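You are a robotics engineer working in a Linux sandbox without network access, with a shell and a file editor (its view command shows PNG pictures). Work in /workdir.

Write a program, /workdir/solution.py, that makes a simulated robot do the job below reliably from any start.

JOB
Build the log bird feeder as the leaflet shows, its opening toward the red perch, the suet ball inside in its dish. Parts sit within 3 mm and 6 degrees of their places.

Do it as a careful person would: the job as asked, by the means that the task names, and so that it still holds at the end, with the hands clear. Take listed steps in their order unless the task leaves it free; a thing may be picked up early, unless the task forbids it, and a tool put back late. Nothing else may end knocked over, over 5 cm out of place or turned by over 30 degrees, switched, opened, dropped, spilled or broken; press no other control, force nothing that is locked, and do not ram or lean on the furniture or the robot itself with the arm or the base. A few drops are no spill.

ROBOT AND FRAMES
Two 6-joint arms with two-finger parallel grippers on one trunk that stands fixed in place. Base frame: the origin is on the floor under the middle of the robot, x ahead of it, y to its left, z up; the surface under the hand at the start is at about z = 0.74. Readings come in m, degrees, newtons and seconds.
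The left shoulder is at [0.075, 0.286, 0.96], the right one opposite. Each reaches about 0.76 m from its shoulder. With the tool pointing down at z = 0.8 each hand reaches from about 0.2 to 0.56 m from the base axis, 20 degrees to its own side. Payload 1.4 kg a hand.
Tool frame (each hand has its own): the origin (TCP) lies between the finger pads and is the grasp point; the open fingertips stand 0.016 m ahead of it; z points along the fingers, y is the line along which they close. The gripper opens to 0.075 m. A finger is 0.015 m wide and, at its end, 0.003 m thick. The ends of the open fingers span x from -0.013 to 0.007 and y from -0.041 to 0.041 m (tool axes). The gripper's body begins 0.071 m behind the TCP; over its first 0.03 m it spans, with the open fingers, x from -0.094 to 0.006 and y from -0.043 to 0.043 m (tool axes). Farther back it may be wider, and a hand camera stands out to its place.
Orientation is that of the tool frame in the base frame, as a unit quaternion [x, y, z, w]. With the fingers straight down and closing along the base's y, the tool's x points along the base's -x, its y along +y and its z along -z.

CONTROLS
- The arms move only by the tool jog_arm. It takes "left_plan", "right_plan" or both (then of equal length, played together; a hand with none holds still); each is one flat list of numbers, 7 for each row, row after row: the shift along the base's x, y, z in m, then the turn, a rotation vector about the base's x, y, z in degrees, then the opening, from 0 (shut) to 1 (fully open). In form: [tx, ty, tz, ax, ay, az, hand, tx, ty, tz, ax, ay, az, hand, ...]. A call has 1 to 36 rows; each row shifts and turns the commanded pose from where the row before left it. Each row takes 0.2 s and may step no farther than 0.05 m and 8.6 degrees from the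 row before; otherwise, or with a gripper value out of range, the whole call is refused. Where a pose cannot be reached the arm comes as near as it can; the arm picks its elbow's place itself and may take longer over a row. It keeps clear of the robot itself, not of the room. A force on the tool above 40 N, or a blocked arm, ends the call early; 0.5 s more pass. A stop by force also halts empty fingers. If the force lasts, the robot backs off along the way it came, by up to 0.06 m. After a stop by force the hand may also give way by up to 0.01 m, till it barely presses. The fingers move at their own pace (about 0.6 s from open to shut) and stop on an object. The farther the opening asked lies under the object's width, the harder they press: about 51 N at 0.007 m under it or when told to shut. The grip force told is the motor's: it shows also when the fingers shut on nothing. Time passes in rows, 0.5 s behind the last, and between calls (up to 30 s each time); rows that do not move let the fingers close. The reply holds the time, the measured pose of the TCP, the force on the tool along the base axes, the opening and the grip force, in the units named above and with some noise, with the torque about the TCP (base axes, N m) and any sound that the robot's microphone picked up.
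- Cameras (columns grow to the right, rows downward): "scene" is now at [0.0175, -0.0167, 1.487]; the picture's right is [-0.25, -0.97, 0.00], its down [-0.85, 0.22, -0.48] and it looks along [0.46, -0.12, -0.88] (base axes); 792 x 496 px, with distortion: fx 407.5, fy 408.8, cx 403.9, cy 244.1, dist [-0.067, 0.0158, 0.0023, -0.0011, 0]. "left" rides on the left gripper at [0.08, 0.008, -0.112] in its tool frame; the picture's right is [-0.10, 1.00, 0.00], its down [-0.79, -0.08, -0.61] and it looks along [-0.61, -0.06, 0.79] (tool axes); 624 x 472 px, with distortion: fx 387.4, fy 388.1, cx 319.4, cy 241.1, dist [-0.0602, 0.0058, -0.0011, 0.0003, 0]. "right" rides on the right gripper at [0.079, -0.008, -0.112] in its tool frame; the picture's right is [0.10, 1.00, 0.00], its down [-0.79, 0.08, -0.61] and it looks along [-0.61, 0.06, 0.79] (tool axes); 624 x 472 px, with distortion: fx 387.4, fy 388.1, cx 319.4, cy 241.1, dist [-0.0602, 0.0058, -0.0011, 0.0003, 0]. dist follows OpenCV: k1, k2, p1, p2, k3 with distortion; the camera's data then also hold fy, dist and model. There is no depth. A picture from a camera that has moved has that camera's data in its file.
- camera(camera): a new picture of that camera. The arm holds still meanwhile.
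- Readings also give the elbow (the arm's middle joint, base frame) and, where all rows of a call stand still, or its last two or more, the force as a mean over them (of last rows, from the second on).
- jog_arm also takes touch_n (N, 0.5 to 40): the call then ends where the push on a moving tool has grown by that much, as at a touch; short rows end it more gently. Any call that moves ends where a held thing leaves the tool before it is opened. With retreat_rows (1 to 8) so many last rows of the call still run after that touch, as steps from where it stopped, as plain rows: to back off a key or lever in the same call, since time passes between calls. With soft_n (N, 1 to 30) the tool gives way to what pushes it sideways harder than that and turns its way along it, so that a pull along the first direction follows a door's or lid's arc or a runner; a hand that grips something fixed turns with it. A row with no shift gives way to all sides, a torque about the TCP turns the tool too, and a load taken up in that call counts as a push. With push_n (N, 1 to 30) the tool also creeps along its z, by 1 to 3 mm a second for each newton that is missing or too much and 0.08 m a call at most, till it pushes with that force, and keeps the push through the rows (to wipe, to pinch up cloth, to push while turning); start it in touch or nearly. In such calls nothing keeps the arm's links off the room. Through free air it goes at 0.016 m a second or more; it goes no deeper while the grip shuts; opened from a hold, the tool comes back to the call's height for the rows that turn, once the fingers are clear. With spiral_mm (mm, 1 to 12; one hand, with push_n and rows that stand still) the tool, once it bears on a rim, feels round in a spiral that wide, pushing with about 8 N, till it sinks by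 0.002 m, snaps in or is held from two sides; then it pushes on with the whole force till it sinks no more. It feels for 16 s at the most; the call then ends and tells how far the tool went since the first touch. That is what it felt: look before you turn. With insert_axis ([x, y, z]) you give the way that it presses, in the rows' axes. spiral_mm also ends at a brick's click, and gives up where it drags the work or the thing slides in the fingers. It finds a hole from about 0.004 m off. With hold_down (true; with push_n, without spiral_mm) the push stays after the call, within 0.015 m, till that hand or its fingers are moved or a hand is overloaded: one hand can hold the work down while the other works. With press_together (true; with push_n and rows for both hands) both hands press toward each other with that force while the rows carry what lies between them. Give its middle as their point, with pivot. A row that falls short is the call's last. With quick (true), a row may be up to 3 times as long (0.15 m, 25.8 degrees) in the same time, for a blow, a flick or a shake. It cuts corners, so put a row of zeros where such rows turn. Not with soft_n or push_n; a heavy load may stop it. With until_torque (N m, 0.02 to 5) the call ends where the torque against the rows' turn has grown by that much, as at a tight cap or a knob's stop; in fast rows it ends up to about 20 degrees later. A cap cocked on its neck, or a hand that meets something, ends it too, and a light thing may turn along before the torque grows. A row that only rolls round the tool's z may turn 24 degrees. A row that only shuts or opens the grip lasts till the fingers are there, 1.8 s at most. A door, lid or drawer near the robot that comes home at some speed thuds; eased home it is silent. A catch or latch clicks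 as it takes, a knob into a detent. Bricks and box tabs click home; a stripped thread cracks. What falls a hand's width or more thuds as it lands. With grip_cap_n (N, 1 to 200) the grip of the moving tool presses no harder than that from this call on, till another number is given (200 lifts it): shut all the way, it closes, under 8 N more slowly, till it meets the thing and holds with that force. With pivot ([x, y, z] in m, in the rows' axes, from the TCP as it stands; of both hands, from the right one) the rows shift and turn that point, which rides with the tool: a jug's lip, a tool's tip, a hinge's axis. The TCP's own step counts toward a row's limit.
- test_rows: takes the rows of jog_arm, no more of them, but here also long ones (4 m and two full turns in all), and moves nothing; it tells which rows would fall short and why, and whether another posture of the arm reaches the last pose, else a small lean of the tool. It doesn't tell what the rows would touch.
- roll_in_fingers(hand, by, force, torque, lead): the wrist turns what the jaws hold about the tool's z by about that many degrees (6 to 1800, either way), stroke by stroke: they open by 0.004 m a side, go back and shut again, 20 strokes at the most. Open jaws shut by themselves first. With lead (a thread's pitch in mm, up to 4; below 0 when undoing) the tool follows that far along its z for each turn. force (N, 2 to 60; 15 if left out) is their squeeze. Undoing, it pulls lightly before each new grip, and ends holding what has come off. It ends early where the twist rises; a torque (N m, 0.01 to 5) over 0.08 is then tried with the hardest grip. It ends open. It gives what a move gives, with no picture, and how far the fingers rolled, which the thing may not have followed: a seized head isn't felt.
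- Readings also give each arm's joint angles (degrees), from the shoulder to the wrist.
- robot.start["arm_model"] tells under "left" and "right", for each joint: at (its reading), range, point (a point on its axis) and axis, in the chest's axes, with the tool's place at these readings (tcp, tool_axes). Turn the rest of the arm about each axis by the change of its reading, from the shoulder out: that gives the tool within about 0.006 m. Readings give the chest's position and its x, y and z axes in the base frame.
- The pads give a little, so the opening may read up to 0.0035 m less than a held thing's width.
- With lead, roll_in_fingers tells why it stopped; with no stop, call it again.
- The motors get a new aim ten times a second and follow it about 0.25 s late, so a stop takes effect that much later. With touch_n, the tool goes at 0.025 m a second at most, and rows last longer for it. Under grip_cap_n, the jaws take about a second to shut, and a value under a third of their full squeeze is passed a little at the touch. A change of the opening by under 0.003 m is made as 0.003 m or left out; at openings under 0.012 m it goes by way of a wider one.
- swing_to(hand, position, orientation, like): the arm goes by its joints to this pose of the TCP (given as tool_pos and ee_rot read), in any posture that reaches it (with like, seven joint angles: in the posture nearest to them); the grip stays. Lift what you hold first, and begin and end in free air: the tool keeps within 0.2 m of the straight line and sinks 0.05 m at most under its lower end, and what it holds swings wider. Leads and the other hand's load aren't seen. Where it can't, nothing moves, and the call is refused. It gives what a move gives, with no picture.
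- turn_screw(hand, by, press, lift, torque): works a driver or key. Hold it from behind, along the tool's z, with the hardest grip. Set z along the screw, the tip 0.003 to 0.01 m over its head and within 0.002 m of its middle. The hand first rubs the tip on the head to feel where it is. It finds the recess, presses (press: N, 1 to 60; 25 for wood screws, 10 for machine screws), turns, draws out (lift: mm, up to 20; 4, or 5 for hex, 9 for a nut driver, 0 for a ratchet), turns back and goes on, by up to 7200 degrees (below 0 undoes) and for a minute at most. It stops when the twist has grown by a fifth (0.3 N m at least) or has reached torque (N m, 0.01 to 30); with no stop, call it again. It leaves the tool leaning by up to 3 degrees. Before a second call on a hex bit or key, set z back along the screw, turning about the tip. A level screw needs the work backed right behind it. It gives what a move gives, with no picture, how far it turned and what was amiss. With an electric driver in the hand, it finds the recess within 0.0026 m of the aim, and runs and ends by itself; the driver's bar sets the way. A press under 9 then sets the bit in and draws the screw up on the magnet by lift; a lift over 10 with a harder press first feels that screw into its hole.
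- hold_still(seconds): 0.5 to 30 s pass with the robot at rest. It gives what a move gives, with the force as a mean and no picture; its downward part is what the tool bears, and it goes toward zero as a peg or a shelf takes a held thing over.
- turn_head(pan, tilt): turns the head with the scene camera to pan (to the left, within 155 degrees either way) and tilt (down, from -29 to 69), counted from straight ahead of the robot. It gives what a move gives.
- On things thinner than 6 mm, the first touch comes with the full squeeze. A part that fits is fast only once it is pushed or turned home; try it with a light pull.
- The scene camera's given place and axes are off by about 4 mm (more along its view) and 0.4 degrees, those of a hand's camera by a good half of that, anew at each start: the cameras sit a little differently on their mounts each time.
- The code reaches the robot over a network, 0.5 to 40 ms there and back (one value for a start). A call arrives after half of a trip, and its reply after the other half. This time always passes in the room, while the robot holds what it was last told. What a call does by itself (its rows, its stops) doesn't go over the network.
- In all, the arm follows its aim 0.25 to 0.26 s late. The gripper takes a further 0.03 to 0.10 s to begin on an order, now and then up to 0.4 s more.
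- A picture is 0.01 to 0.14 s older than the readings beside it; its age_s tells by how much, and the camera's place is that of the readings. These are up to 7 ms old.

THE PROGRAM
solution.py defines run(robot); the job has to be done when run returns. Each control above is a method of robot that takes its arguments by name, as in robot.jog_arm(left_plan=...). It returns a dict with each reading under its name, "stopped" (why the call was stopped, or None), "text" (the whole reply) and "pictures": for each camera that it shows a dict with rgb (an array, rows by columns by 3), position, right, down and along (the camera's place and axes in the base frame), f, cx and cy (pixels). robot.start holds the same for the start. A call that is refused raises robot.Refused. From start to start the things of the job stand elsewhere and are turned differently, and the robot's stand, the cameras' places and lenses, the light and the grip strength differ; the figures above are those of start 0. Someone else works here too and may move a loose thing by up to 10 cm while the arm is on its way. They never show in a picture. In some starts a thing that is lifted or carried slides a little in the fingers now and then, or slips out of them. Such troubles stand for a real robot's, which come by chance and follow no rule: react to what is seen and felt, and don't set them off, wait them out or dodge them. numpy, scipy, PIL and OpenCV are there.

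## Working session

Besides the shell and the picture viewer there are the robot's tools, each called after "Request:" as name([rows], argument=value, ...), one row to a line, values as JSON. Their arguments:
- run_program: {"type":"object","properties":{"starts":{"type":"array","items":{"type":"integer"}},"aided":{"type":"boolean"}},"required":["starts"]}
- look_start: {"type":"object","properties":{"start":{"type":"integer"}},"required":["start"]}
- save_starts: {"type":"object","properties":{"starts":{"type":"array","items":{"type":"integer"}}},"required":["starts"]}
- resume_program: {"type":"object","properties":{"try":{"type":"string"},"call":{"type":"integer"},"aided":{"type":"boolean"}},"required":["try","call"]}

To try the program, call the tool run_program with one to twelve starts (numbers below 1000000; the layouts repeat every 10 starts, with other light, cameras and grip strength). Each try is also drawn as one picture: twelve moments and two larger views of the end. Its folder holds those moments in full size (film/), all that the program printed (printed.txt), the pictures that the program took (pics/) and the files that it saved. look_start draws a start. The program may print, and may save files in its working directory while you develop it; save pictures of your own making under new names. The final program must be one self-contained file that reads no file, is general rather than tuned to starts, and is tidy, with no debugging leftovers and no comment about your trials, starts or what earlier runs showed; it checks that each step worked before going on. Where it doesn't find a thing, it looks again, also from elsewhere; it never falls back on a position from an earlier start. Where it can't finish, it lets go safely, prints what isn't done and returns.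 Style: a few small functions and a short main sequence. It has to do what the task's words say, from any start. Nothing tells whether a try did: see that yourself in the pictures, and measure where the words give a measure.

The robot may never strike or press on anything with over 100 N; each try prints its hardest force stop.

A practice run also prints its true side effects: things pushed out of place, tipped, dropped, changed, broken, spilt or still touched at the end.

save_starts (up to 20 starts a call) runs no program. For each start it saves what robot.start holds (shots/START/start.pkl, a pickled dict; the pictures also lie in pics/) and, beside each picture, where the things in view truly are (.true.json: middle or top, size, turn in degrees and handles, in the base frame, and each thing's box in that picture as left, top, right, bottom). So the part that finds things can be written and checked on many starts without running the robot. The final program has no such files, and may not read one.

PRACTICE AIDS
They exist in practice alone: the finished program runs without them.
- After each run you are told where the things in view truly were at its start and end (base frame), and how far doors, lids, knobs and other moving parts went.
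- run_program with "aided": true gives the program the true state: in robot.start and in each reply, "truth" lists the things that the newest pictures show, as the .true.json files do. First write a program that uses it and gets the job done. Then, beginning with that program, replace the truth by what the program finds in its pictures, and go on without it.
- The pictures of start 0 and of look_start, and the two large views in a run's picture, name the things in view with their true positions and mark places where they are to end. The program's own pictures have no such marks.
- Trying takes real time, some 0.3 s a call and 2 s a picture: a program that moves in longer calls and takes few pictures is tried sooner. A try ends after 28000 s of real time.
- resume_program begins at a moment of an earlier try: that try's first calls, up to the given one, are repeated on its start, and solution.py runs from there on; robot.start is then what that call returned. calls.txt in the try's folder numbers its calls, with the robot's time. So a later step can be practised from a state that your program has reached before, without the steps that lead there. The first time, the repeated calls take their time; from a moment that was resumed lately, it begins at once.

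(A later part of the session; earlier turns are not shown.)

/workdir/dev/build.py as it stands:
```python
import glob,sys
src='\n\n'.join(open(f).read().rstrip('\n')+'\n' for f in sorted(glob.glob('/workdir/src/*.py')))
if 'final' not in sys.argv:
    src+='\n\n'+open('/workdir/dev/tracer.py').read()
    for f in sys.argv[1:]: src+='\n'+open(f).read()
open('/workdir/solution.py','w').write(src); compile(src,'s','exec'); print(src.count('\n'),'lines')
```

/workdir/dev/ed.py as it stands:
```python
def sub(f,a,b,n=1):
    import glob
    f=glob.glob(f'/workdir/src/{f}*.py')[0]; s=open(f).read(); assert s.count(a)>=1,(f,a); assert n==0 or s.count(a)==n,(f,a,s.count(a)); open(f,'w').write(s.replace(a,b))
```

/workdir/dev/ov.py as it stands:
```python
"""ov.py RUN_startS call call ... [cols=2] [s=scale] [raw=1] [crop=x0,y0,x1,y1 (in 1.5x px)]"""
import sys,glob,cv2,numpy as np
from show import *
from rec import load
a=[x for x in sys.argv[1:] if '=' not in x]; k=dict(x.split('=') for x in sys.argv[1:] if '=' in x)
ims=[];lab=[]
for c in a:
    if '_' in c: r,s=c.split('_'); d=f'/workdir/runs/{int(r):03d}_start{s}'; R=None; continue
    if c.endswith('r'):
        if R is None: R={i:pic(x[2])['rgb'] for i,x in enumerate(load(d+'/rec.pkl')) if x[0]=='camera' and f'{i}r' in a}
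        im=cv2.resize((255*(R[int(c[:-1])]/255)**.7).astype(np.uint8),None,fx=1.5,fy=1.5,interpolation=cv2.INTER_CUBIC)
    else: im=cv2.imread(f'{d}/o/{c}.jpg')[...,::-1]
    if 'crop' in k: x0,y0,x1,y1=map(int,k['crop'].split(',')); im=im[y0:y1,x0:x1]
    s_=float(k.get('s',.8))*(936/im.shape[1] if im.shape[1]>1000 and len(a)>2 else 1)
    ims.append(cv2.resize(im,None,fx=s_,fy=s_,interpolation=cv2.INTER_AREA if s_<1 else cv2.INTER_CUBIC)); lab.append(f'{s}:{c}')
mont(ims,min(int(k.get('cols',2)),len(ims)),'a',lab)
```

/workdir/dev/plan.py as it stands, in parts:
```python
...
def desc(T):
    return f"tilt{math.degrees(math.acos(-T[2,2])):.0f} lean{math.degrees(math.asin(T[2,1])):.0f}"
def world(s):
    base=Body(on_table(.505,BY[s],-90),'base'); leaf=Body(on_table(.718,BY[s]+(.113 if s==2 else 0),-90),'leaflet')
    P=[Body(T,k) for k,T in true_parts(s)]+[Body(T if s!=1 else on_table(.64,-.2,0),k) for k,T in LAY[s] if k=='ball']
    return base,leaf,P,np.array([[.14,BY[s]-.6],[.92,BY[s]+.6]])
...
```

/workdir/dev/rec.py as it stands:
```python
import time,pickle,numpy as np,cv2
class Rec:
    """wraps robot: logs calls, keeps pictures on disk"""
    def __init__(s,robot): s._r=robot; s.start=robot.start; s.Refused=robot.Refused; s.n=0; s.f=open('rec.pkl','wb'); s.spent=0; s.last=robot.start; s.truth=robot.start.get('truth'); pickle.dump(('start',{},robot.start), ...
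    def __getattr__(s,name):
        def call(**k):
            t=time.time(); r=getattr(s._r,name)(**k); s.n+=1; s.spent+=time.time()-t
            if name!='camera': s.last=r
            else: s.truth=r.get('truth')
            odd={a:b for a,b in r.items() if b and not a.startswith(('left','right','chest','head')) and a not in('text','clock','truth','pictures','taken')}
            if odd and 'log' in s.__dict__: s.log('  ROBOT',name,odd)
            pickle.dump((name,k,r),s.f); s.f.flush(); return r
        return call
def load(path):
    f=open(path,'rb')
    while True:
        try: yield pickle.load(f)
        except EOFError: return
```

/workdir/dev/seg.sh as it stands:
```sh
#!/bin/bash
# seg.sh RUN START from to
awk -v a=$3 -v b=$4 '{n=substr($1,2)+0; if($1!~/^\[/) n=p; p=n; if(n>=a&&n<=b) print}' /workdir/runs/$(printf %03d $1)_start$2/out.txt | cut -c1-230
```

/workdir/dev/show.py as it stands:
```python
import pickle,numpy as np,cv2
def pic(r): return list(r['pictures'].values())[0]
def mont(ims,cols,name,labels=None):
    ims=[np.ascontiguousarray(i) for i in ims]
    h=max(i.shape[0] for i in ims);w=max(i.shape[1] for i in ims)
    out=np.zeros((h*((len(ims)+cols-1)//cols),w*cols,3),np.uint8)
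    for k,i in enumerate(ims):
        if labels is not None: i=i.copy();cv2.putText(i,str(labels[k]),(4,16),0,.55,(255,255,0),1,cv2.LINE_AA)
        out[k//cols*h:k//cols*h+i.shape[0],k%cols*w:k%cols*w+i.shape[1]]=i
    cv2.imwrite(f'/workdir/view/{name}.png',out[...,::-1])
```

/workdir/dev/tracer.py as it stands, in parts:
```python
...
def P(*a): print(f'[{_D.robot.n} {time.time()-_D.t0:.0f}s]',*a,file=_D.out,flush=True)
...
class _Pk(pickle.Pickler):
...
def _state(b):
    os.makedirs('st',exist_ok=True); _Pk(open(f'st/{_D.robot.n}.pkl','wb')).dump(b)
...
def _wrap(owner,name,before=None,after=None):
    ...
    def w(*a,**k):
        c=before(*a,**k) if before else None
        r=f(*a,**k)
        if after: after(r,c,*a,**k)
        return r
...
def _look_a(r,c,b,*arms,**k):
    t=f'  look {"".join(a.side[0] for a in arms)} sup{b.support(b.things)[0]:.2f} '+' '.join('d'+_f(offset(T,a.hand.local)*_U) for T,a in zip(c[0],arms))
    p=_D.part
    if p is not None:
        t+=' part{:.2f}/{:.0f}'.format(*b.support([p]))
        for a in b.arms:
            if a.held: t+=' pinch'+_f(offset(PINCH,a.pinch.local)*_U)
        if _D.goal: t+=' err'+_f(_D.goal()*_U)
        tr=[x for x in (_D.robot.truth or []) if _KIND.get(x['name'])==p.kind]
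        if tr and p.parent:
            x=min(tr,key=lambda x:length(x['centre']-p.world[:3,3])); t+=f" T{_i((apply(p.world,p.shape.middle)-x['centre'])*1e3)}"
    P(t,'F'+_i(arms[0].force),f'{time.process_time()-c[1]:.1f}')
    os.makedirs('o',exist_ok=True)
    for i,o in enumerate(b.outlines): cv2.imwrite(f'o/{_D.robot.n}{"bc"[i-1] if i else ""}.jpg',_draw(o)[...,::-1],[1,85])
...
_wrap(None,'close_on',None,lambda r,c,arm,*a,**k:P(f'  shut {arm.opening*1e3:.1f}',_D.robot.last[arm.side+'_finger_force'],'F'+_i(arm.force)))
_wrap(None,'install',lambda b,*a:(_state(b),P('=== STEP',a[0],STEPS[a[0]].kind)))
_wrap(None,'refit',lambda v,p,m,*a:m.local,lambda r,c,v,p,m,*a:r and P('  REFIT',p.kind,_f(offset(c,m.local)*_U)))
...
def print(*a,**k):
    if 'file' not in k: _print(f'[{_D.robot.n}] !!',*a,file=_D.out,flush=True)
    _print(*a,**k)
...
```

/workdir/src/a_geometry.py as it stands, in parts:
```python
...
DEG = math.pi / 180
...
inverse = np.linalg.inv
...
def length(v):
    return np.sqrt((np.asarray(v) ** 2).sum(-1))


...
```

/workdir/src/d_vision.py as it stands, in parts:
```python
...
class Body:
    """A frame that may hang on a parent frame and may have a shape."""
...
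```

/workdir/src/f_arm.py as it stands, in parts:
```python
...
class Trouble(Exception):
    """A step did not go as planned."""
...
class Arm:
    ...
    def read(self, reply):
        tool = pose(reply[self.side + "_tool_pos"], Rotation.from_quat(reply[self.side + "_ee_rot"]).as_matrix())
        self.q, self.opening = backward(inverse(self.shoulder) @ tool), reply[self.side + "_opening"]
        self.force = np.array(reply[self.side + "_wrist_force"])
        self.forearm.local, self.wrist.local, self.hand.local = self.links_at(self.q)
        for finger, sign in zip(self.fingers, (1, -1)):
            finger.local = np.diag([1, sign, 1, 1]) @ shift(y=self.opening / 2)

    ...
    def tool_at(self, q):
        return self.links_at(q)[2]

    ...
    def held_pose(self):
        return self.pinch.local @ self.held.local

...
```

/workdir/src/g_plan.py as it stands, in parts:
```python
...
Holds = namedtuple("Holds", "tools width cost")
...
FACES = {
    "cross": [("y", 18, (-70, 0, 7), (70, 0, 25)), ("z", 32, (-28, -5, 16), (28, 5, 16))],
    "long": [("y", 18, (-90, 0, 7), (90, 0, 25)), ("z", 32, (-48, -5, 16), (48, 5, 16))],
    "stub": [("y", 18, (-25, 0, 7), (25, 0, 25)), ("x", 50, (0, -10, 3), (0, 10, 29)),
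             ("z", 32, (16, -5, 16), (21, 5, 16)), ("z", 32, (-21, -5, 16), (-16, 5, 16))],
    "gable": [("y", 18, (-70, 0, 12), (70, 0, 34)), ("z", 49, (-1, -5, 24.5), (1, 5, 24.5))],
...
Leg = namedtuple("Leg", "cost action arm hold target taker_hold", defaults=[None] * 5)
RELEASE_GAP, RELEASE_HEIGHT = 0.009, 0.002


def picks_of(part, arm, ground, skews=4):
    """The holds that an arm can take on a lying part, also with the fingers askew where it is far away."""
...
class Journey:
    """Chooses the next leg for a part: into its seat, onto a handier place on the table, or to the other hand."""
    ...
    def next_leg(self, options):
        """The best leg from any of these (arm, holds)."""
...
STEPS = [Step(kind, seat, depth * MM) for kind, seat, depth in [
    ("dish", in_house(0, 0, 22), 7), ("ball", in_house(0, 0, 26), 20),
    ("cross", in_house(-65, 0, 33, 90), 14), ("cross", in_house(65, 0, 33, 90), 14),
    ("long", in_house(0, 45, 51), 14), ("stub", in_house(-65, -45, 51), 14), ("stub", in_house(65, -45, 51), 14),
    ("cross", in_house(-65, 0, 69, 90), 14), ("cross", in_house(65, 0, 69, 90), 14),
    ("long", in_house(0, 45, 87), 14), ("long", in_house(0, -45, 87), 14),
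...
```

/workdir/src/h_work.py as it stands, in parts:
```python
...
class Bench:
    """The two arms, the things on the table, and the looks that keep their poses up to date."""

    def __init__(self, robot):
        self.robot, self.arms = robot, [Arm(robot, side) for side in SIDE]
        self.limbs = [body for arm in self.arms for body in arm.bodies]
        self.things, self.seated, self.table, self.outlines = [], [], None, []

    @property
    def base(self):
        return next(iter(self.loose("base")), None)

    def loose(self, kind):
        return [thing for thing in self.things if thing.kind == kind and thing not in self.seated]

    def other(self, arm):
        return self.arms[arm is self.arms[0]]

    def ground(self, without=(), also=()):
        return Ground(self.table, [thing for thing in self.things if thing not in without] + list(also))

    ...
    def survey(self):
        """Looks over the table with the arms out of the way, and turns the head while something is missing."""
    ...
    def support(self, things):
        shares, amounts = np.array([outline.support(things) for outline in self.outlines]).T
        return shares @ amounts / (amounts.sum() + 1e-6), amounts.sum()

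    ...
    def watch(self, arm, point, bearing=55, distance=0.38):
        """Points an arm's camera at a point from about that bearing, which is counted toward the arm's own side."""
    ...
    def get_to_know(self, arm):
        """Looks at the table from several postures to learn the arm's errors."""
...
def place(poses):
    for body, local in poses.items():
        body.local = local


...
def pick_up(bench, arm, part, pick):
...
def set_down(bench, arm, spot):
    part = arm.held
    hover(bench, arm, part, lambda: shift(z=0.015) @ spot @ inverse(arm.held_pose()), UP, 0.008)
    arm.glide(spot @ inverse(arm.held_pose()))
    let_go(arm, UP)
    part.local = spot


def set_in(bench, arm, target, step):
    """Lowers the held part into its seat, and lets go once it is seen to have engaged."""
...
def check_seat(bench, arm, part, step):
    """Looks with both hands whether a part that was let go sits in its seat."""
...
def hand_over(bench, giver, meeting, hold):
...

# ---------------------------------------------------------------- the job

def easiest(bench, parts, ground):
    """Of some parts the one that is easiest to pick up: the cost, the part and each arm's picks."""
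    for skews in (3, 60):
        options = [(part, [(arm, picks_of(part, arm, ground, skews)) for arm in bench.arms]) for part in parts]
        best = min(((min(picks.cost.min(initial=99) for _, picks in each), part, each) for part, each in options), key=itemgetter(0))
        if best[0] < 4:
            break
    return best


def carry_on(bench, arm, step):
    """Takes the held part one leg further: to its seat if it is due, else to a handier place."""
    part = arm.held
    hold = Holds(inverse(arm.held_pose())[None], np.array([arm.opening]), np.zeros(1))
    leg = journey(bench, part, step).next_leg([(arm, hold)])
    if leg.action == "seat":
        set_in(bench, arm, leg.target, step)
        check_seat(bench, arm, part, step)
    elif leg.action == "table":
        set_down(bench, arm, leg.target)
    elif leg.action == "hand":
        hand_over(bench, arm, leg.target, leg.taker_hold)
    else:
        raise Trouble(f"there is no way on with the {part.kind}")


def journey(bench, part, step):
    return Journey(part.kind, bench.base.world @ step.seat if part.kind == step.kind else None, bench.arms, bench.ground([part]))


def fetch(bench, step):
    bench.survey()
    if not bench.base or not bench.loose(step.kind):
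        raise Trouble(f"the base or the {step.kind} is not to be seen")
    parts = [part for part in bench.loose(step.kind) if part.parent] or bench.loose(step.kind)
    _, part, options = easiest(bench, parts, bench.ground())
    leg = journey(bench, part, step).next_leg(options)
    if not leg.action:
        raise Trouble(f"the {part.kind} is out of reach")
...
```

```bash
cd /workdir/dev; cat > e.py <<'EOF'
from ed import sub
s=open('/workdir/src/h_work.py').read()
i=s.index('# ---------------------------------------------------------------- the job')
s=s[:i]+'''# ---------------------------------------------------------------- the job

def easiest(bench, parts, ground):
    """Of some parts the one that is easiest to pick up: the cost, the part and each arm's picks."""
    for skews in (3, 60):
        options = [(part, [(arm, picks_of(part, arm, ground, skews)) for arm in bench.arms]) for part in parts]
        best = min(((min(picks.cost.min(initial=99) for _, picks in each), part, each) for part, each in options), key=itemgetter(0))
        if best[0] < EASY:
            break
    return best


def neighbours(bench, thing, distance):
    return [t for t in bench.things if t.kind in FACES and not t.parent and 0 < length((t.world - thing.world)[:2, 3]) < distance]


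def walled_in_later(bench):
    """A part behind the base that the finished walls would make hard to reach."""
    house = [Body(step.seat, step.kind, bench.base) for step in STEPS]
    for part in neighbours(bench, bench.base, 0.28):
        due = max(i for i, step in enumerate(STEPS) if step.kind == part.kind)
        if part.world[0, 3] > bench.base.world[0, 3] + 0.04:
            later = easiest(bench, [part], bench.ground(also=house[:due]))[0]
            if later > EASY + 1 and later > easiest(bench, [part], bench.ground())[0] * 1.2 + 2:
                return part


def in_the_way(bench, part, cost):
    """A neighbour that is better moved before the part is picked up."""
    for thing in neighbours(bench, part, 0.17) if cost > 2 * EASY else ():
        if easiest(bench, [part], bench.ground([thing]))[0] + easiest(bench, [thing], bench.ground())[0] + EASY < cost:
            return thing


def journey(bench, part, step):
    seat = bench.base.world @ step.seat if step and part.kind == step.kind else None
    return Journey(part.kind, seat, bench.arms, bench.ground([part]))


def fetch(bench, step):
    bench.survey()
    if not bench.base or not bench.loose(step.kind):
        raise Trouble(f"the base or the {step.kind} is not to be seen")
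    parts = [part for part in bench.loose(step.kind) if part.parent] or bench.loose(step.kind)
    cost, part, _ = easiest(bench, parts, bench.ground())
    part = walled_in_later(bench) or in_the_way(bench, part, cost) or part
    leg = journey(bench, part, step).next_leg(easiest(bench, [part], bench.ground())[2])
    if not leg.action:
        raise Trouble(f"the {part.kind} is out of reach")
    pick_up(bench, leg.arm, part, leg.hold)


def carry_on(bench, arm, step):
    """Takes the held part one leg further: to its seat if it is due, else to a handier place."""
    part = arm.held
    hold = Holds(inverse(arm.held_pose())[None], np.array([arm.opening]), np.zeros(1))
    leg = journey(bench, part, step).next_leg([(arm, hold)])
    if leg.action == "seat":
        set_in(bench, arm, leg.target, step)
        check_seat(bench, arm, part, step)
    elif leg.action == "table":
        set_down(bench, arm, leg.target)
    elif leg.action == "hand":
        hand_over(bench, arm, leg.target, leg.taker_hold)
    else:
        raise Trouble(f"there is no way on with the {part.kind}")


def advance(bench, step):
    if not bench.holder:
        fetch(bench, step)
    carry_on(bench, bench.holder, step)


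def went_well(action, bench, *arguments):
    try:
        action(bench, *arguments)
        return True
    except (Trouble, bench.robot.Refused) as trouble:
        print(f"Trouble: {trouble}")
        return False


def build(bench):
    tries = Counter()
    while (number := len(bench.seated)) < len(STEPS) and tries[number] < 10:
        tries[number] += 1
        if not went_well(advance, bench, STEPS[number]):
            went_well(back_off, bench)


def run(robot):
    bench = Bench(robot)
    bench.survey()
    for arm in bench.arms:
        bench.get_to_know(arm)
    build(bench)
    if bench.holder:
        went_well(carry_on, bench, bench.holder, None)
    went_well(Bench.survey, bench)
    if len(bench.seated) < len(STEPS):
        print("Not done:", ", ".join(step.kind for step in STEPS[len(bench.seated):]))
'''
open('/workdir/src/h_work.py','w').write(s)
sub('h_','''    def loose(self, kind):''','''    @property
    def holder(self):
        return next((arm for arm in self.arms if arm.held), None)

    def loose(self, kind):''')
sub('g_','''RELEASE_GAP, RELEASE_HEIGHT = 0.009, 0.002''','''RELEASE_GAP, RELEASE_HEIGHT = 0.009, 0.002
EASY = 4''')
t=open('tracer.py').read()
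t=t.replace("_wrap(None,'install',lambda b,*a:(_state(b),P('=== STEP',a[0],STEPS[a[0]].kind)))","_wrap(None,'advance',lambda b,*a:(_state(b),P('=== STEP',len(b.seated),a[0].kind)))")
t=t.replace("""sup{b.support(b.things)[0]:.2f} '""","""sup{"/".join(f"{o.support(b.things)[0]:.2f}"[1:] for o in b.outlines)} '""" if 0 else """sup'+'/'.join(f'{o.support(b.things)[0]:.2f}'[1:] for o in b.outlines)+' '""")
t=t.replace("""t+=' part{:.2f}/{:.0f}'.format(*b.support([p]))""","""t+=' part'+','.join('{:.2f}/{:.0f}'.format(*o.support([p]))[1:] for o in b.outlines)""")
open('tracer.py','w').write(t)
EOF
python e.py; cat > t.py <<'EOF'
from plan import *
for s in range(10):
    b=Bench(R); base,leaf,P,b.table=world(s); b.things=[base,leaf]+P
    t=time.time(); w=walled_in_later(b); print(s,w and (w.kind,w.world[:2,3]),f'{time.time()-t:.1f}s')
    for p in P:
        c=easiest(b,[p],b.ground())[0]
        if c>EASY: i=in_the_way(b,p,c); print('    ',p.kind,p.world[:2,3],f'{c:.1f}',i and i.kind)
    for a in b.arms:
        a.follow=lambda path,a=a: print('      watch',a.side,(path[-1]/DEG).round(),a.tool_at(path[-1])[:3,3],desc(a.tool_at(path[-1]))) if s in(0,2,5) else 0
        for z in (.78,.94): b.watch(a,np.r_[base.world[:2,3],z])
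EOF
python t.py
```

```text
0 None 0.6s
     gable [0.68 0.04] 6.6 None
     turret [ 0.72 -0.54] 5.7 None
      watch left [-46.  35.  70.  51.  -4.  -8.] [ 0.39 -0.05  0.93] tilt24 lean-0
      watch right [-13.   9. 105.  57.  22.  66.] [ 0.39 -0.35  0.93] tilt24 lean-0
1 None 0.2s
     gable [0.62 0.09] 4.4 None
2 None 0.1s
      watch left [-22.  10. 105.  45. -13. -31.] [0.39 0.15 0.93] tilt24 lean0
      watch left [-29.  10.  67.  79.  -6. -13.] [0.36 0.12 1.09] tilt24 lean-0
      watch right [ 22.  10. 105.  45.  13.  30.] [ 0.39 -0.15  0.93] tilt24 lean-0
      watch right [30. 10. 67. 79.  5. 12.] [ 0.36 -0.12  1.09] tilt24 lean-0
3 None 0.1s
     long [ 0.69 -0.56] 4.9 None
4 ('gable', array([ 0.6, -0. ])) 0.2s
5 None 0.4s
     gable [ 0.68 -0.04] 5.6 None
      watch left [-50.  46.  51.  59.  -2.  -4.] [ 0.39 -0.1   0.93] tilt24 lean0
      watch right [-21.  13. 100.  61.  23.  75.] [ 0.39 -0.4   0.93] tilt24 lean0
6 None 0.5s
7 ('turret', array([ 0.66, -0.19])) 0.3s
     gable [0.77 0.12] 7.8 None
8 None 0.3s
     long [ 0.66 -0.26] 5.4 None
     gable [0.74 0.22] 12.8 None
9 ('turret', array([ 0.64, -0.12])) 0.3s
     roof [ 0.73 -0.6 ] 14.2 None
```

```bash
cd /workdir/dev; cat > e.py <<'EOF'
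from ed import sub
sub('h_','[0, 8, 16, 24], [0, 0.02, 0.05])','range(0, 56, 6), [0, 0.02, 0.05])')
sub('h_','(farther * 10 - tilt / 40 + np.abs(aside) / 100)','(farther * 10 + np.abs(tilt - 26) / 40 + np.abs(aside) / 100)')
EOF
python e.py; sed -i 's/for s in range(10)/for s in (0,5)/; s/for z in (.78,.94)/for z in (.78,.87,.94)/' t.py; python t.py | grep watch; python build.py
```

```text
      watch left [-46.  35.  70.  51.  -4.  -8.] [ 0.39 -0.05  0.93] tilt24 lean-0
      watch left [-45.  26.  70.  55.  -5.  -8.] [ 0.38 -0.04  1.  ] tilt30 lean0
      watch left [-45.  33.  42.  75.  -5.  -8.] [ 0.38 -0.04  1.07] tilt30 lean0
      watch right [-13.   9. 105.  57.  22.  66.] [ 0.39 -0.35  0.93] tilt24 lean-0
      watch right [-18.   6.  93.  72.  29.  71.] [ 0.38 -0.36  1.  ] tilt30 lean0
      watch right [-20.  -8.  98.  72.  31.  57.] [ 0.34 -0.34  1.05] tilt36 lean0
      watch left [-50.  46.  51.  59.  -2.  -4.] [ 0.39 -0.1   0.93] tilt24 lean0
      watch left [-50.  36.  54.  60.  -3.  -4.] [ 0.38 -0.09  1.  ] tilt30 lean-0
      watch left [-49.  28.  57.  59.  -3.  -4.] [ 0.37 -0.08  1.05] tilt36 lean0
      watch right [-21.  13. 100.  61.  23.  75.] [ 0.39 -0.4   0.93] tilt24 lean0
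      watch right [-18.   2.  92.  74.  21.  59.] [ 0.36 -0.37  1.02] tilt24 lean-0
      watch right [-35.  -4. 101.  73.  41.  74.] [ 0.33 -0.4   1.03] tilt42 lean-0
1665 lines
```

Request:
run_program(starts=[1,4,5,7], aided=true)

```text
start 1: the program ran to its end; ended at 986 s after 569 calls; force stops 0; side effects: none; picture: runs/016_start1/film.png
truly, at the start (base frame, m): pale cross log middle [0.47, -0.042, 0.756], turned -6.0 degrees; pale cross log middle [0.467, 0.004, 0.756], turned 0.0 degrees; pale cross log middle [0.341, 0.066, 0.756], turned -17.0 degrees; pale cross log middle [0.494, 0.082, 0.756], turned -32.0 degrees; long log middle [0.486, -0.356, 0.756], turned 1.0 degrees; long log middle [0.497, -0.395, 0.756], turned 2.0 degrees; long log middle [0.439, -0.437, 0.756], turned 179.0 degrees; corner stub middle [0.399, -0.546, 0.756], turned -52.0 degrees; corner stub middle [0.662, -0.576, 0.756], turned 163.0 degrees; pale gable middle [0.616, 0.089, 0.764], turned -93.0 degrees; pale gable middle [0.752, 0.127, 0.764], turned -6.0 degrees; dark ridge beam middle [0.453, -0.48, 0.762], turned 3.0 degrees; shingle roof panel middle [0.548, 0.268, 0.75], turned 153.0 degrees; shingle roof panel middle [0.572, -0.682, 0.75], turned -165.0 degrees; red bell turret middle [0.649, -0.329, 0.773], turned -79.0 degrees; green feed dish middle [0.655, -0.034, 0.75], turned -78.0 degrees
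truly, at the end (base frame, m): pale cross log middle [0.505, -0.135, 0.789], turned 0.0 degrees; pale cross log middle [0.506, -0.135, 0.825], turned 0.0 degrees; pale cross log middle [0.505, -0.265, 0.789], turned 0.0 degrees; pale cross log middle [0.506, -0.266, 0.825], turned 0.0 degrees; long log middle [0.55, -0.201, 0.843], turned -90.0 degrees; long log middle [0.46, -0.2, 0.843], turned -90.0 degrees; long log middle [0.55, -0.2, 0.807], turned -90.0 degrees; corner stub middle [0.46, -0.135, 0.807], turned 90.0 degrees; pale gable middle [0.506, -0.265, 0.869], turned 0.0 degrees; pale gable middle [0.506, -0.135, 0.869], turned 0.0 degrees; dark ridge beam middle [0.506, -0.2, 0.9], turned -90.0 degrees; shingle roof panel middle [0.561, -0.201, 0.882], turned 90.0 degrees; shingle roof panel middle [0.451, -0.199, 0.882], turned -90.0 degrees; red bell turret middle [0.506, -0.199, 0.941], turned -90.0 degrees

start 4: the program ran to its end; ended at 1098 s after 628 calls; force stops 0; side effects: none; picture: runs/016_start4/film.png
truly, at the start (base frame, m): pale cross log middle [0.436, -0.011, 0.756], turned 26.0 degrees; pale cross log middle [0.405, 0.115, 0.756], turned 4.0 degrees; pale cross log middle [0.44, 0.064, 0.756], turned 1.0 degrees; pale cross log middle [0.707, 0.138, 0.756], turned -6.0 degrees; long log middle [0.521, -0.351, 0.756], turned 11.0 degrees; long log middle [0.5, -0.407, 0.756], turned 0.0 degrees; long log middle [0.476, -0.452, 0.756], turned -6.0 degrees; corner stub middle [0.46, -0.518, 0.756], turned 97.0 degrees; corner stub middle [0.54, -0.559, 0.756], turned 167.0 degrees; pale gable middle [0.598, -0.001, 0.764], turned -115.0 degrees; pale gable middle [0.549, 0.328, 0.764], turned 21.0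 degrees; dark ridge beam middle [0.718, -0.449, 0.762], turned 6.0 degrees; shingle roof panel middle [0.52, 0.235, 0.75], turned 0.0 degrees; shingle roof panel middle [0.606, -0.66, 0.75], turned -170.0 degrees; red bell turret middle [0.632, -0.171, 0.773], turned -116.0 degrees; green feed dish middle [0.368, -0.139, 0.75], turned 14.0 degrees
truly, at the end (base frame, m): pale cross log middle [0.505, -0.135, 0.789], turned 0.0 degrees; pale cross log middle [0.505, -0.265, 0.789], turned 1.0 degrees; pale cross log middle [0.506, -0.135, 0.825], turned 0.0 degrees; pale cross log middle [0.505, -0.265, 0.825], turned 0.0 degrees; long log middle [0.461, -0.2, 0.843], turned -90.0 degrees; long log middle [0.55, -0.2, 0.807], turned -91.0 degrees; long log middle [0.551, -0.2, 0.843], turned -90.0 degrees; corner stub middle [0.461, -0.135, 0.807], turned 90.0 degrees; corner stub middle [0.46, -0.265, 0.807], turned 90.0 degrees; pale gable middle [0.506, -0.135, 0.869], turned -180.0 degrees; pale gable middle [0.506, -0.264, 0.869], turned 0.0 degrees; dark ridge beam middle [0.506, -0.199, 0.9], turned -90.0 degrees; shingle roof panel middle [0.561, -0.2, 0.882], turned 90.0 degrees; shingle roof panel middle [0.451, -0.2, 0.882], turned -90.0 degrees; red bell turret middle [0.506, -0.199, 0.941], turned 90.0 degrees

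start 5: the program ran to its end; ended at 1501 s after 920 calls; force stops 0; side effects: none; picture: runs/016_start5/film.png
truly, at the start (base frame, m): pale cross log middle [0.477, -0.091, 0.756], turned 7.0 degrees; pale cross log middle [0.429, -0.012, 0.756], turned -2.0 degrees; pale cross log middle [0.487, 0.107, 0.756], turned -178.0 degrees; pale cross log middle [0.445, 0.052, 0.756], turned 11.0 degrees; long log middle [0.463, -0.396, 0.756], turned -2.0 degrees; long log middle [0.506, -0.44, 0.756], turned -2.0 degrees; long log middle [0.541, -0.49, 0.756], turned 0.0 degrees; corner stub middle [0.664, -0.687, 0.756], turned 47.0 degrees; corner stub middle [0.657, -0.329, 0.756], turned 44.0 degrees; pale gable middle [0.577, -0.004, 0.764], turned -92.0 degrees; pale gable middle [0.676, -0.037, 0.764], turned 85.0 degrees; dark ridge beam middle [0.474, -0.549, 0.762], turned 2.0 degrees; shingle roof panel middle [0.535, 0.231, 0.75], turned -20.0 degrees; shingle roof panel middle [0.421, -0.706, 0.75], turned -51.0 degrees; red bell turret middle [0.608, -0.618, 0.773], turned -34.0 degrees; green feed dish middle [0.351, -0.21, 0.75], turned 88.0 degrees
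truly, at the end (base frame, m): pale cross log middle [0.503, -0.315, 0.825], turned 0.0 degrees; pale cross log middle [0.504, -0.185, 0.789], turned 0.0 degrees; pale cross log middle [0.504, -0.315, 0.789], turned 180.0 degrees; pale cross log middle [0.503, -0.186, 0.825], turned 0.0 degrees; long log middle [0.549, -0.251, 0.807], turned 90.0 degrees; long log middle [0.548, -0.251, 0.843], turned 90.0 degrees; long log middle [0.458, -0.251, 0.843], turned 90.0 degrees; corner stub middle [0.459, -0.186, 0.807], turned 90.0 degrees; pale gable middle [0.504, -0.186, 0.869], turned -180.0 degrees; pale gable middle [0.504, -0.316, 0.869], turned 0.0 degrees; dark ridge beam middle [0.504, -0.25, 0.9], turned -90.0 degrees; shingle roof panel middle [0.559, -0.25, 0.882], turned 90.0 degrees; shingle roof panel middle [0.449, -0.252, 0.882], turned -90.0 degrees; red bell turret middle [0.504, -0.25, 0.941], turned 0.0 degrees
Trouble: the roof does not go into its seat
Trouble: the roof does not go into its seat
Trouble: the roof does not go into its seat
Trouble: the roof does not go into its seat

start 7: the program ran to its end; ended at 1041 s after 609 calls; force stops 0; side effects: none; picture: runs/016_start7/film.png
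truly, at the start (base frame, m): pale cross log middle [0.464, -0.038, 0.756], turned 176.0 degrees; pale cross log middle [0.453, 0.005, 0.756], turned 4.0 degrees; pale cross log middle [0.376, 0.06, 0.756], turned -10.0 degrees; pale cross log middle [0.521, 0.115, 0.756], turned -2.0 degrees; long log middle [0.509, -0.355, 0.756], turned 178.0 degrees; long log middle [0.298, -0.435, 0.756], turned -108.0 degrees; long log middle [0.442, -0.431, 0.756], turned -24.0 degrees; corner stub middle [0.593, -0.44, 0.756], turned -176.0 degrees; corner stub middle [0.412, -0.584, 0.756], turned -164.0 degrees; pale gable middle [0.773, 0.122, 0.764], turned 121.0 degrees; pale gable middle [0.663, 0.114, 0.764], turned -75.0 degrees; dark ridge beam middle [0.517, -0.509, 0.762], turned 4.0 degrees; shingle roof panel middle [0.481, 0.258, 0.75], turned 22.0 degrees; shingle roof panel middle [0.564, -0.693, 0.75], turned 161.0 degrees; red bell turret middle [0.656, -0.191, 0.773], turned 168.0 degrees; green feed dish middle [0.66, -0.03, 0.75], turned 108.0 degrees
truly, at the end (base frame, m): pale cross log middle [0.505, -0.136, 0.825], turned 180.0 degrees; pale cross log middle [0.505, -0.265, 0.825], turned 0.0 degrees; pale cross log middle [0.504, -0.266, 0.789], turned 0.0 degrees; pale cross log middle [0.505, -0.135, 0.789], turned 0.0 degrees; long log middle [0.46, -0.2, 0.843], turned 90.0 degrees; long log middle [0.55, -0.201, 0.807], turned -90.0 degrees; long log middle [0.55, -0.201, 0.843], turned -90.0 degrees; corner stub middle [0.46, -0.135, 0.807], turned -90.0 degrees; pale gable middle [0.506, -0.266, 0.869], turned -180.0 degrees; pale gable middle [0.504, -0.136, 0.869], turned 0.0 degrees; dark ridge beam middle [0.505, -0.201, 0.9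], turned 91.0 degrees; shingle roof panel middle [0.56, -0.202, 0.882], turned 90.0 degrees; shingle roof panel middle [0.45, -0.201, 0.882], turned -89.0 degrees; red bell turret middle [0.505, -0.201, 0.941], turned -180.0 degrees
```

```bash
cd /workdir/dev; cp -r ../src ../bak/src016; for s in 1 4 5 7; do echo "## $s"; grep "REFIT\|!!\|DOWN\|HAND\|END\|ROBOT\|gone \['" ../runs/016_start$s/out.txt | cut -c1-130 | head -42; done
```

```text
## 1
[54 118s]   REFIT dish (2.0 0.0 -5.3 0.0 5.0 -0.0)
[65 139s]   REFIT dish (1.5 2.1 -0.6 0.7 -0.3 0.5)
[84 180s]   REFIT ball (-1.5 -0.0 2.5 0.0 15.0 -0.0)
[266 636s] DOWN cross left (299 78 768) tilt10 lean-0 q(-40 32 116 34 8 78)
[397 1038s] DOWN gable left (369 -14 777) tilt45 lean-1 q(-56 43 100 23 42 65)
[464 1251s] HAND roof left (415 34 886) tilt68 lean-25 q(-18 49 74 62 -70 -65)
[569 1588s] END robot 1396s cpu 187s
## 4
[31 71s] DOWN gable right (251 10 763) tilt36 lean-0 q(51 29 130 -2 26 41)
[47 105s] DOWN turret right (313 16 773) tilt35 lean1 q(59 45 92 51 -35 -103)
[105 225s] DOWN ball right (345 -213 766) tilt37 lean0 q(26 20 147 -10 -27 -42)
[316 735s] DOWN cross left (393 -45 769) tilt44 lean-0 q(-58 56 75 49 42 96)
[444 1151s] DOWN gable left (302 80 758) tilt2 lean0 q(-37 30 123 24 -0 77)
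[491 1302s] DOWN ridge right (270 -496 767) tilt50 lean-1 q(-23 27 142 4 -50 -73)
[537 1449s] HAND roof left (416 8 922) tilt48 lean-7 q(-20 44 77 61 -51 74)
[628 1737s] END robot 1557s cpu 179s
## 5
[22 53s]   REFIT dish (-12.5 49.5 0.0 0.0 -0.0 6.5)
[179 433s]   REFIT stub (-0.4 -1.0 0.1 0.4 0.3 3.6)
[182 438s]   REFIT stub (-0.3 0.9 -0.1 -0.6 0.2 4.9)
[197 468s]   REFIT stub (-6.4 -0.0 -2.9 0.0 -0.9 -0.0)
[330 858s] DOWN gable right (439 -33 777) tilt38 lean0 q(54 59 79 46 -37 86)
[370 1013s]   REFIT gable (5.2 0.0 6.6 0.0 12.4 0.0)
[427 1204s] HAND roof left (409 0 932) tilt45 lean-7 q(-22 43 76 64 -46 79)
[528] !! Trouble: the roof does not go into its seat
[616] !! Trouble: the roof does not go into its seat
[701] !! Trouble: the roof does not go into its seat
[771] !! Trouble: the roof does not go into its seat
[920 2942s] END robot 2509s cpu 432s
## 7
[29 67s] DOWN turret right (250 -21 791) tilt33 lean1 q(52 15 139 -7 15 20)
[91 185s] DOWN ball right (317 -131 765) tilt43 lean0 q(19 30 126 26 44 95)
[132 274s]   REFIT cross (9.6 0.1 -7.8 0.1 -1.3 0.2)
[425 1064s] DOWN gable left (297 -333 773) tilt61 lean-1 q(-71 72 59 -12 11 9)
[512 1336s] HAND roof left (414 8 924) tilt49 lean-7 q(-20 51 66 70 -51 71)
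[609 1648s] END robot 1459s cpu 184s
```

View /workdir/runs/016_start5/film.png

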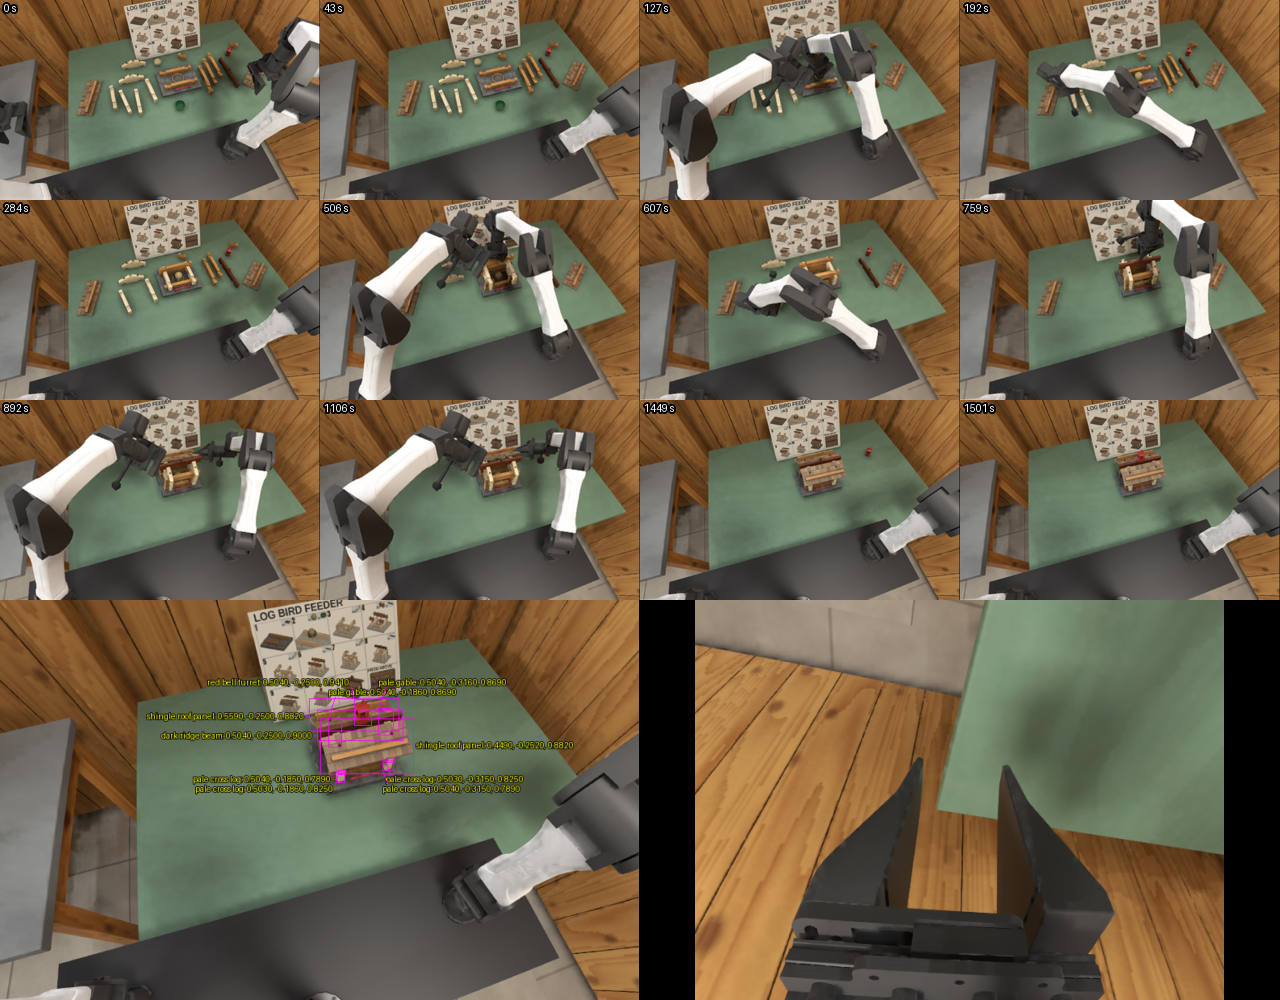

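```bash
cd /workdir/dev; ./seg.sh 16 5 425 490; ./seg.sh 16 5 840 875; python ov.py 16_5 450 450b 458 458b cols=2 s=0.8 2>&1 | tail -1; ls ../runs/016_start5/o | grep "^4[45]"| tr '\n' ' '
```

```text
[425 1199s]   shut 11.2 57.6 F(0 0 3)
[427 1204s]   look l sup.75 d(0.3 0.0 0.1 0.4 0.4 0.3) part.78/149 pinch(0.9 -0.4 -1.0 1.3 0.1 -0.3) err(0.0 0.2 1.9 -1.3 0.0 0.3) T(11 1 2) F(2 0 -3) 0.3
[427 1204s] taker (342 -44 985) tilt56 lean38 (53 -12 131 15 -37 -77) at (-91 10 3)
[427 1204s] HAND roof left (409 0 932) tilt45 lean-7 q(-22 43 76 64 -46 79)
[431 1222s]   look rl sup.44/.63 d(1.0 2.1 -1.9 0.6 0.1 -0.2) d(0.8 0.5 -2.5 0.6 0.8 -1.4) part.18/110,.75/149 pinch(1.2 -0.4 -0.8 1.5 0.1 -0.4) err(6.9 -2.5 -63.7 0.5 -1.4 0.6) T(7 -1 3) F(-1 0 2) 1.2
[434 1229s]   look rl sup.45/.64 d(0.3 0.6 0.6 -0.1 0.2 0.0) d(0.7 0.2 -0.1 0.0 -0.0 -0.2) part.19/114,.76/148 pinch(1.2 -0.4 -0.8 1.4 0.1 -0.4) err(1.0 1.4 -39.0 0.1 -0.1 0.2) T(7 -1 3) F(-1 1 2) 1.2
[437 1236s]   look rl sup.43/.63 d(0.2 -0.2 0.2 0.1 0.1 0.1) d(0.1 0.0 0.0 -0.0 -0.0 -0.0) part.15/114,.76/149 pinch(0.6 -0.4 -0.6 1.4 0.1 -0.4) err(0.5 -0.8 -0.8 0.4 0.1 0.2) T(7 -1 3) F(-0 1 2) 0.7
[438 1240s]   shut 5.3 58.4 F(-1 -3 1)
[442 1248s]   look rl sup.45/.68 d(0.3 -0.7 0.6 0.0 0.0 -0.4) d(2.1 -0.4 -0.4 -0.0 0.4 0.3) part.20/104,.79/166 pinch(0.6 -0.7 0.6 -0.3 -0.3 -0.9) err(-0.2 0.7 -1.3 0.3 0.4 0.9) T(8 0 1) F(-1 -3 1) 1.2
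[443 1258s] === STEP 14 roof
[443 1258s] SEAT roof right (548 -352 885) tilt75 lean63 q(-26 54 83 18 74 -46)
[447 1280s]   look rl sup.38/.62 d(-1.6 -1.2 1.7 -0.4 -0.4 0.7) d(-1.3 1.1 1.2 0.3 -0.1 -0.1) part.31/102,.61/89 pinch(-3.4 -0.8 1.7 0.1 1.4 -0.2) err(-0.8 -8.4 43.4 1.5 -0.6 -0.1) T(9 -4 -2) F(-4 3 -0) 2.2
[450 1289s]   look rl sup.32/.63 d(1.6 0.1 1.5 0.3 0.4 -0.1) d(-2.2 0.3 0.4 -0.0 -0.5 0.1) part.31/104,.63/89 pinch(-1.9 -0.8 -1.3 -0.1 -1.2 -0.6) err(-0.1 -2.0 14.4 0.1 0.2 -3.1) T(8 -5 -2) F(0 -1 1) 2.2
[453 1300s]   look rl sup.31/.63 d(-0.3 -0.2 0.2 -0.0 0.0 -0.1) d(0.1 -0.1 -0.2 -0.0 -0.0 0.0) part.28/103,.63/87 pinch(-0.2 -0.9 -0.5 -0.1 -0.7 -0.6) err(2.3 1.5 13.0 -0.1 0.2 0.6) T(7 -4 -1) F(-1 -1 1) 2.4
[456 1310s]   look rl sup.32/.62 d(0.0 -0.1 -0.2 0.0 -0.1 0.0) d(0.1 -0.1 -0.0 -0.0 -0.0 0.0) part.30/103,.61/86 pinch(-0.8 -0.9 -0.4 -0.1 -0.2 -0.5) err(-1.0 0.4 13.5 -0.0 -0.2 0.4) T(7 -4 -1) F(-0 0 1) 2.1
[459 1319s]   look rl sup.31/.62 d(0.0 -0.1 0.3 -0.1 0.1 -0.1) d(0.0 -0.0 -0.1 -0.0 -0.0 0.0) part.30/103,.63/88 pinch(-0.1 -0.9 -0.4 -0.1 -0.8 -0.6) err(0.1 -0.8 13.5 -0.2 0.2 -0.5) T(8 -4 -0) F(-0 -0 2) 2.0
[462 1331s]   look rl sup.33/.63 d(0.1 0.5 -0.2 -0.0 0.0 -0.0) d(-0.2 0.5 0.0 0.1 0.0 -0.0) part.54/46,.66/65 pinch(-3.2 -0.8 -1.2 -0.6 -1.1 -0.5) err(-2.3 -2.1 6.2 -0.2 -1.0 -0.2) T(9 -6 -2) F(2 0 3) 2.0
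[466 1348s]   look rl sup.32/.63 d(-0.3 -0.7 0.1 0.1 0.1 0.0) d(-0.2 0.4 -0.1 0.1 0.0 0.0) part.33/104,.64/88 pinch(-0.8 -0.8 -0.5 -0.3 -1.1 -0.5) err(2.9 1.7 13.2 0.0 0.2 0.3) T(8 -4 -0) F(0 1 1) 2.1
[469 1357s]   look rl sup.31/.63 d(-0.0 0.1 0.1 -0.0 0.0 -0.0) d(-0.1 0.1 -0.1 0.0 0.0 0.0) part.30/103,.65/87 pinch(-1.3 -0.8 -0.7 -0.2 -1.1 -0.6) err(-1.1 -0.8 13.6 0.3 0.3 0.0) T(9 -5 -1) F(-0 0 1) 2.0
[472 1368s]   look rl sup.32/.64 d(-0.7 0.1 -0.9 -0.0 0.1 0.1) d(-0.2 0.8 0.2 0.1 0.1 -0.0) part.52/47,.65/69 pinch(-2.9 -0.8 -1.1 -0.7 -2.0 -0.5) err(-1.9 -0.8 5.5 0.1 -1.6 -0.3) T(10 -6 -1) F(6 -2 1) 2.0
[476 1387s]   look rl sup.32/.63 d(0.4 -0.2 0.8 0.0 0.1 -0.1) d(-0.2 -0.0 -0.1 0.0 0.0 -0.0) part.32/103,.61/88 pinch(-0.4 -0.9 -0.2 -0.3 -1.5 -0.5) err(0.7 1.9 12.5 0.1 0.5 0.6) T(8 -4 -1) F(-1 1 2) 2.0
[479 1396s]   look rl sup.35/.63 d(-0.1 0.0 0.4 0.1 0.0 0.1) d(0.1 -0.1 -0.2 -0.0 -0.0 0.0) part.35/103,.63/87 pinch(0.1 -0.9 0.5 -0.2 -1.2 -0.5) err(-2.4 -0.3 13.9 -0.1 0.3 0.1) T(8 -3 -1) F(-0 -1 1) 2.0
[482 1407s]   look rl sup.32/.62 d(0.0 0.6 0.3 0.1 0.2 0.1) d(-0.1 0.5 -0.0 0.0 0.0 -0.1) part.42/67,.63/79 pinch(-0.3 -0.8 0.2 -0.2 -1.7 -0.4) err(-2.0 3.6 9.9 -1.4 -1.4 0.8) T(9 -4 -0) F(6 -1 3) 2.1
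[486 1424s]   look rl sup.32/.63 d(-0.2 -0.3 -0.1 0.1 -0.2 0.0) d(0.1 -0.3 -0.2 -0.0 -0.0 -0.0) part.32/105,.65/89 pinch(-0.9 -0.8 -0.4 -0.2 -1.9 -0.5) err(2.8 -0.9 13.3 0.0 -0.1 -0.2) T(9 -4 -0) F(0 0 0) 2.1
[489 1436s]   look rl sup.33/.62 d(0.2 0.3 -0.2 0.1 0.2 0.0) d(-0.1 0.2 0.0 0.0 0.0 -0.0) part.40/68,.59/86 pinch(-0.6 -0.8 -0.2 -0.2 -2.5 -0.6) err(2.9 4.4 11.4 -1.5 -1.1 0.4) T(10 -4 -2) F(6 -2 5) 2.1
[840 2698s]   look rl sup.31/.63 d(-0.4 -0.3 0.2 -0.1 -0.0 0.0) d(0.0 -0.0 0.0 -0.0 -0.0 -0.0) part.32/108,.67/88 pinch(0.1 -0.9 0.5 -0.1 -4.2 -0.5) err(1.4 -1.3 12.9 -0.1 0.2 0.1) T(9 -3 -1) F(-1 -0 0) 2.2
[843 2707s]   look rl sup.31/.64 d(0.1 -0.1 0.1 0.0 0.0 0.1) d(-0.0 -0.0 -0.0 -0.0 0.0 -0.0) part.31/108,.65/88 pinch(0.1 -0.8 0.4 -0.1 -4.3 -0.6) err(-1.4 -3.0 14.8 -0.2 -0.3 -0.5) T(8 -2 -1) F(-0 1 1) 2.2
[846 2716s]   look rl sup.31/.63 d(0.2 0.2 0.2 0.0 0.1 0.1) d(-0.0 -0.0 -0.0 -0.0 -0.0 -0.0) part.33/108,.65/88 pinch(0.2 -0.9 0.6 -0.1 -4.0 -0.5) err(1.6 -1.5 13.6 0.2 0.1 0.6) T(8 -2 -0) F(0 0 2) 2.1
[849 2724s]   look rl sup.32/.64 d(-0.1 0.1 -0.5 0.0 -0.0 0.0) d(-0.0 -0.0 -0.0 -0.0 0.0 -0.0) part.33/107,.65/88 pinch(0.0 -0.9 0.5 -0.1 -4.5 -0.5) err(-1.0 -2.3 13.7 0.2 -0.0 -0.3) T(9 -3 -1) F(0 0 0) 2.2
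[852 2735s]   look rl sup.30/.63 d(-0.1 0.0 -0.1 -0.1 0.1 -0.0) d(-0.1 -0.1 0.1 0.0 0.0 0.0) part.49/50,.59/66 pinch(-2.3 -0.8 0.7 -0.1 -3.9 -0.7) err(-0.6 -2.1 3.0 -0.3 -0.5 0.6) T(10 -4 -1) F(-1 0 1) 2.2
[854 2746s]   CHECK
[856 2750s]   look rl sup.30/.63 d(-0.3 -1.3 0.0 -0.1 0.1 0.0) d(-0.3 0.1 -0.2 0.0 0.1 0.0) part.47/46,.61/61 err(0.3 -0.2 -0.5 1.0 0.3 0.1) T(7 -3 -0) F(3 -4 -1) 2.2
[856 2750s] === STEP 15 roof
[859 2760s] survey True 19 gone [] new []
[859 2761s] PICK roof right (395 -693 770) tilt12 lean-1 c2.0 at(-25 -13 19) w12 o33 mis0 q(-50 64 53 49 -1 1)
[861 2765s]   look r sup.64 d(1.7 -0.1 -2.7 -0.7 -0.4 0.1) part.63/169 err(-3.5 -0.3 -51.1 -1.8 0.8 0.8) F(1 -0 2) 0.4
[863 2768s]   look r sup.68 d(-0.1 -0.7 -0.4 0.1 -0.1 0.0) part.67/167 err(-8.4 -1.5 -44.1 0.2 -0.2 0.2) F(1 -1 1) 0.4
[865 2771s]   look r sup.60 d(-0.8 0.7 -0.7 -0.2 -0.1 -0.0) part.60/176 err(-2.6 0.8 -0.6 -0.1 -0.3 -0.2) F(0 -2 1) 0.1
[866 2773s]   shut 11.2 58.0 F(2 -2 1)
[868 2777s]   look r sup.63 d(0.6 0.2 1.1 0.3 0.5 -0.3) part.61/145 pinch(-1.2 -1.7 -3.0 0.7 -0.5 -0.2) err(-1.4 1.7 2.4 -0.7 0.2 0.2) T(2 -2 5) F(1 -1 -3) 0.4
[868 2777s] SEAT roof right (438 -228 892) tilt30 lean27 q(12 5 126 24 -17 -100)
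[872 2796s]   look rl sup.57/.60 d(-0.1 2.8 -0.7 0.0 -0.3 0.9) d(-0.1 -1.0 -1.8 -0.2 0.2 0.2) part.56/147,.56/118 pinch(-0.9 -1.7 -3.4 1.0 -0.2 -0.4) err(-0.9 -4.8 43.2 -2.3 0.4 0.6) T(5 0 4) F(4 1 -1) 1.7
[875 2803s]   look rl sup.55/.57 d(0.0 0.3 -0.4 0.0 -0.2 -0.2) d(-0.2 -0.5 0.1 -0.1 0.0 -0.0) part.60/147,.52/103 pinch(-0.9 -1.7 -3.4 1.0 -0.1 -0.4) err(0.9 -2.9 14.7 -1.2 -0.4 0.3) T(4 -0 3) F(-1 -0 1) 1.7
TypeError: 'NoneType' object is not subscriptable
442.jpg 442b.jpg 447.jpg 447b.jpg 45.jpg 450.jpg 450b.jpg 453.jpg 453b.jpg 456.jpg 456b.jpg 459.jpg 459b.jpg 45b.jpg 
```

```bash
cd /workdir/dev; python ov.py 16_5 459 459b 462 462b cols=2 s=0.95
```

```text
(no output)
```

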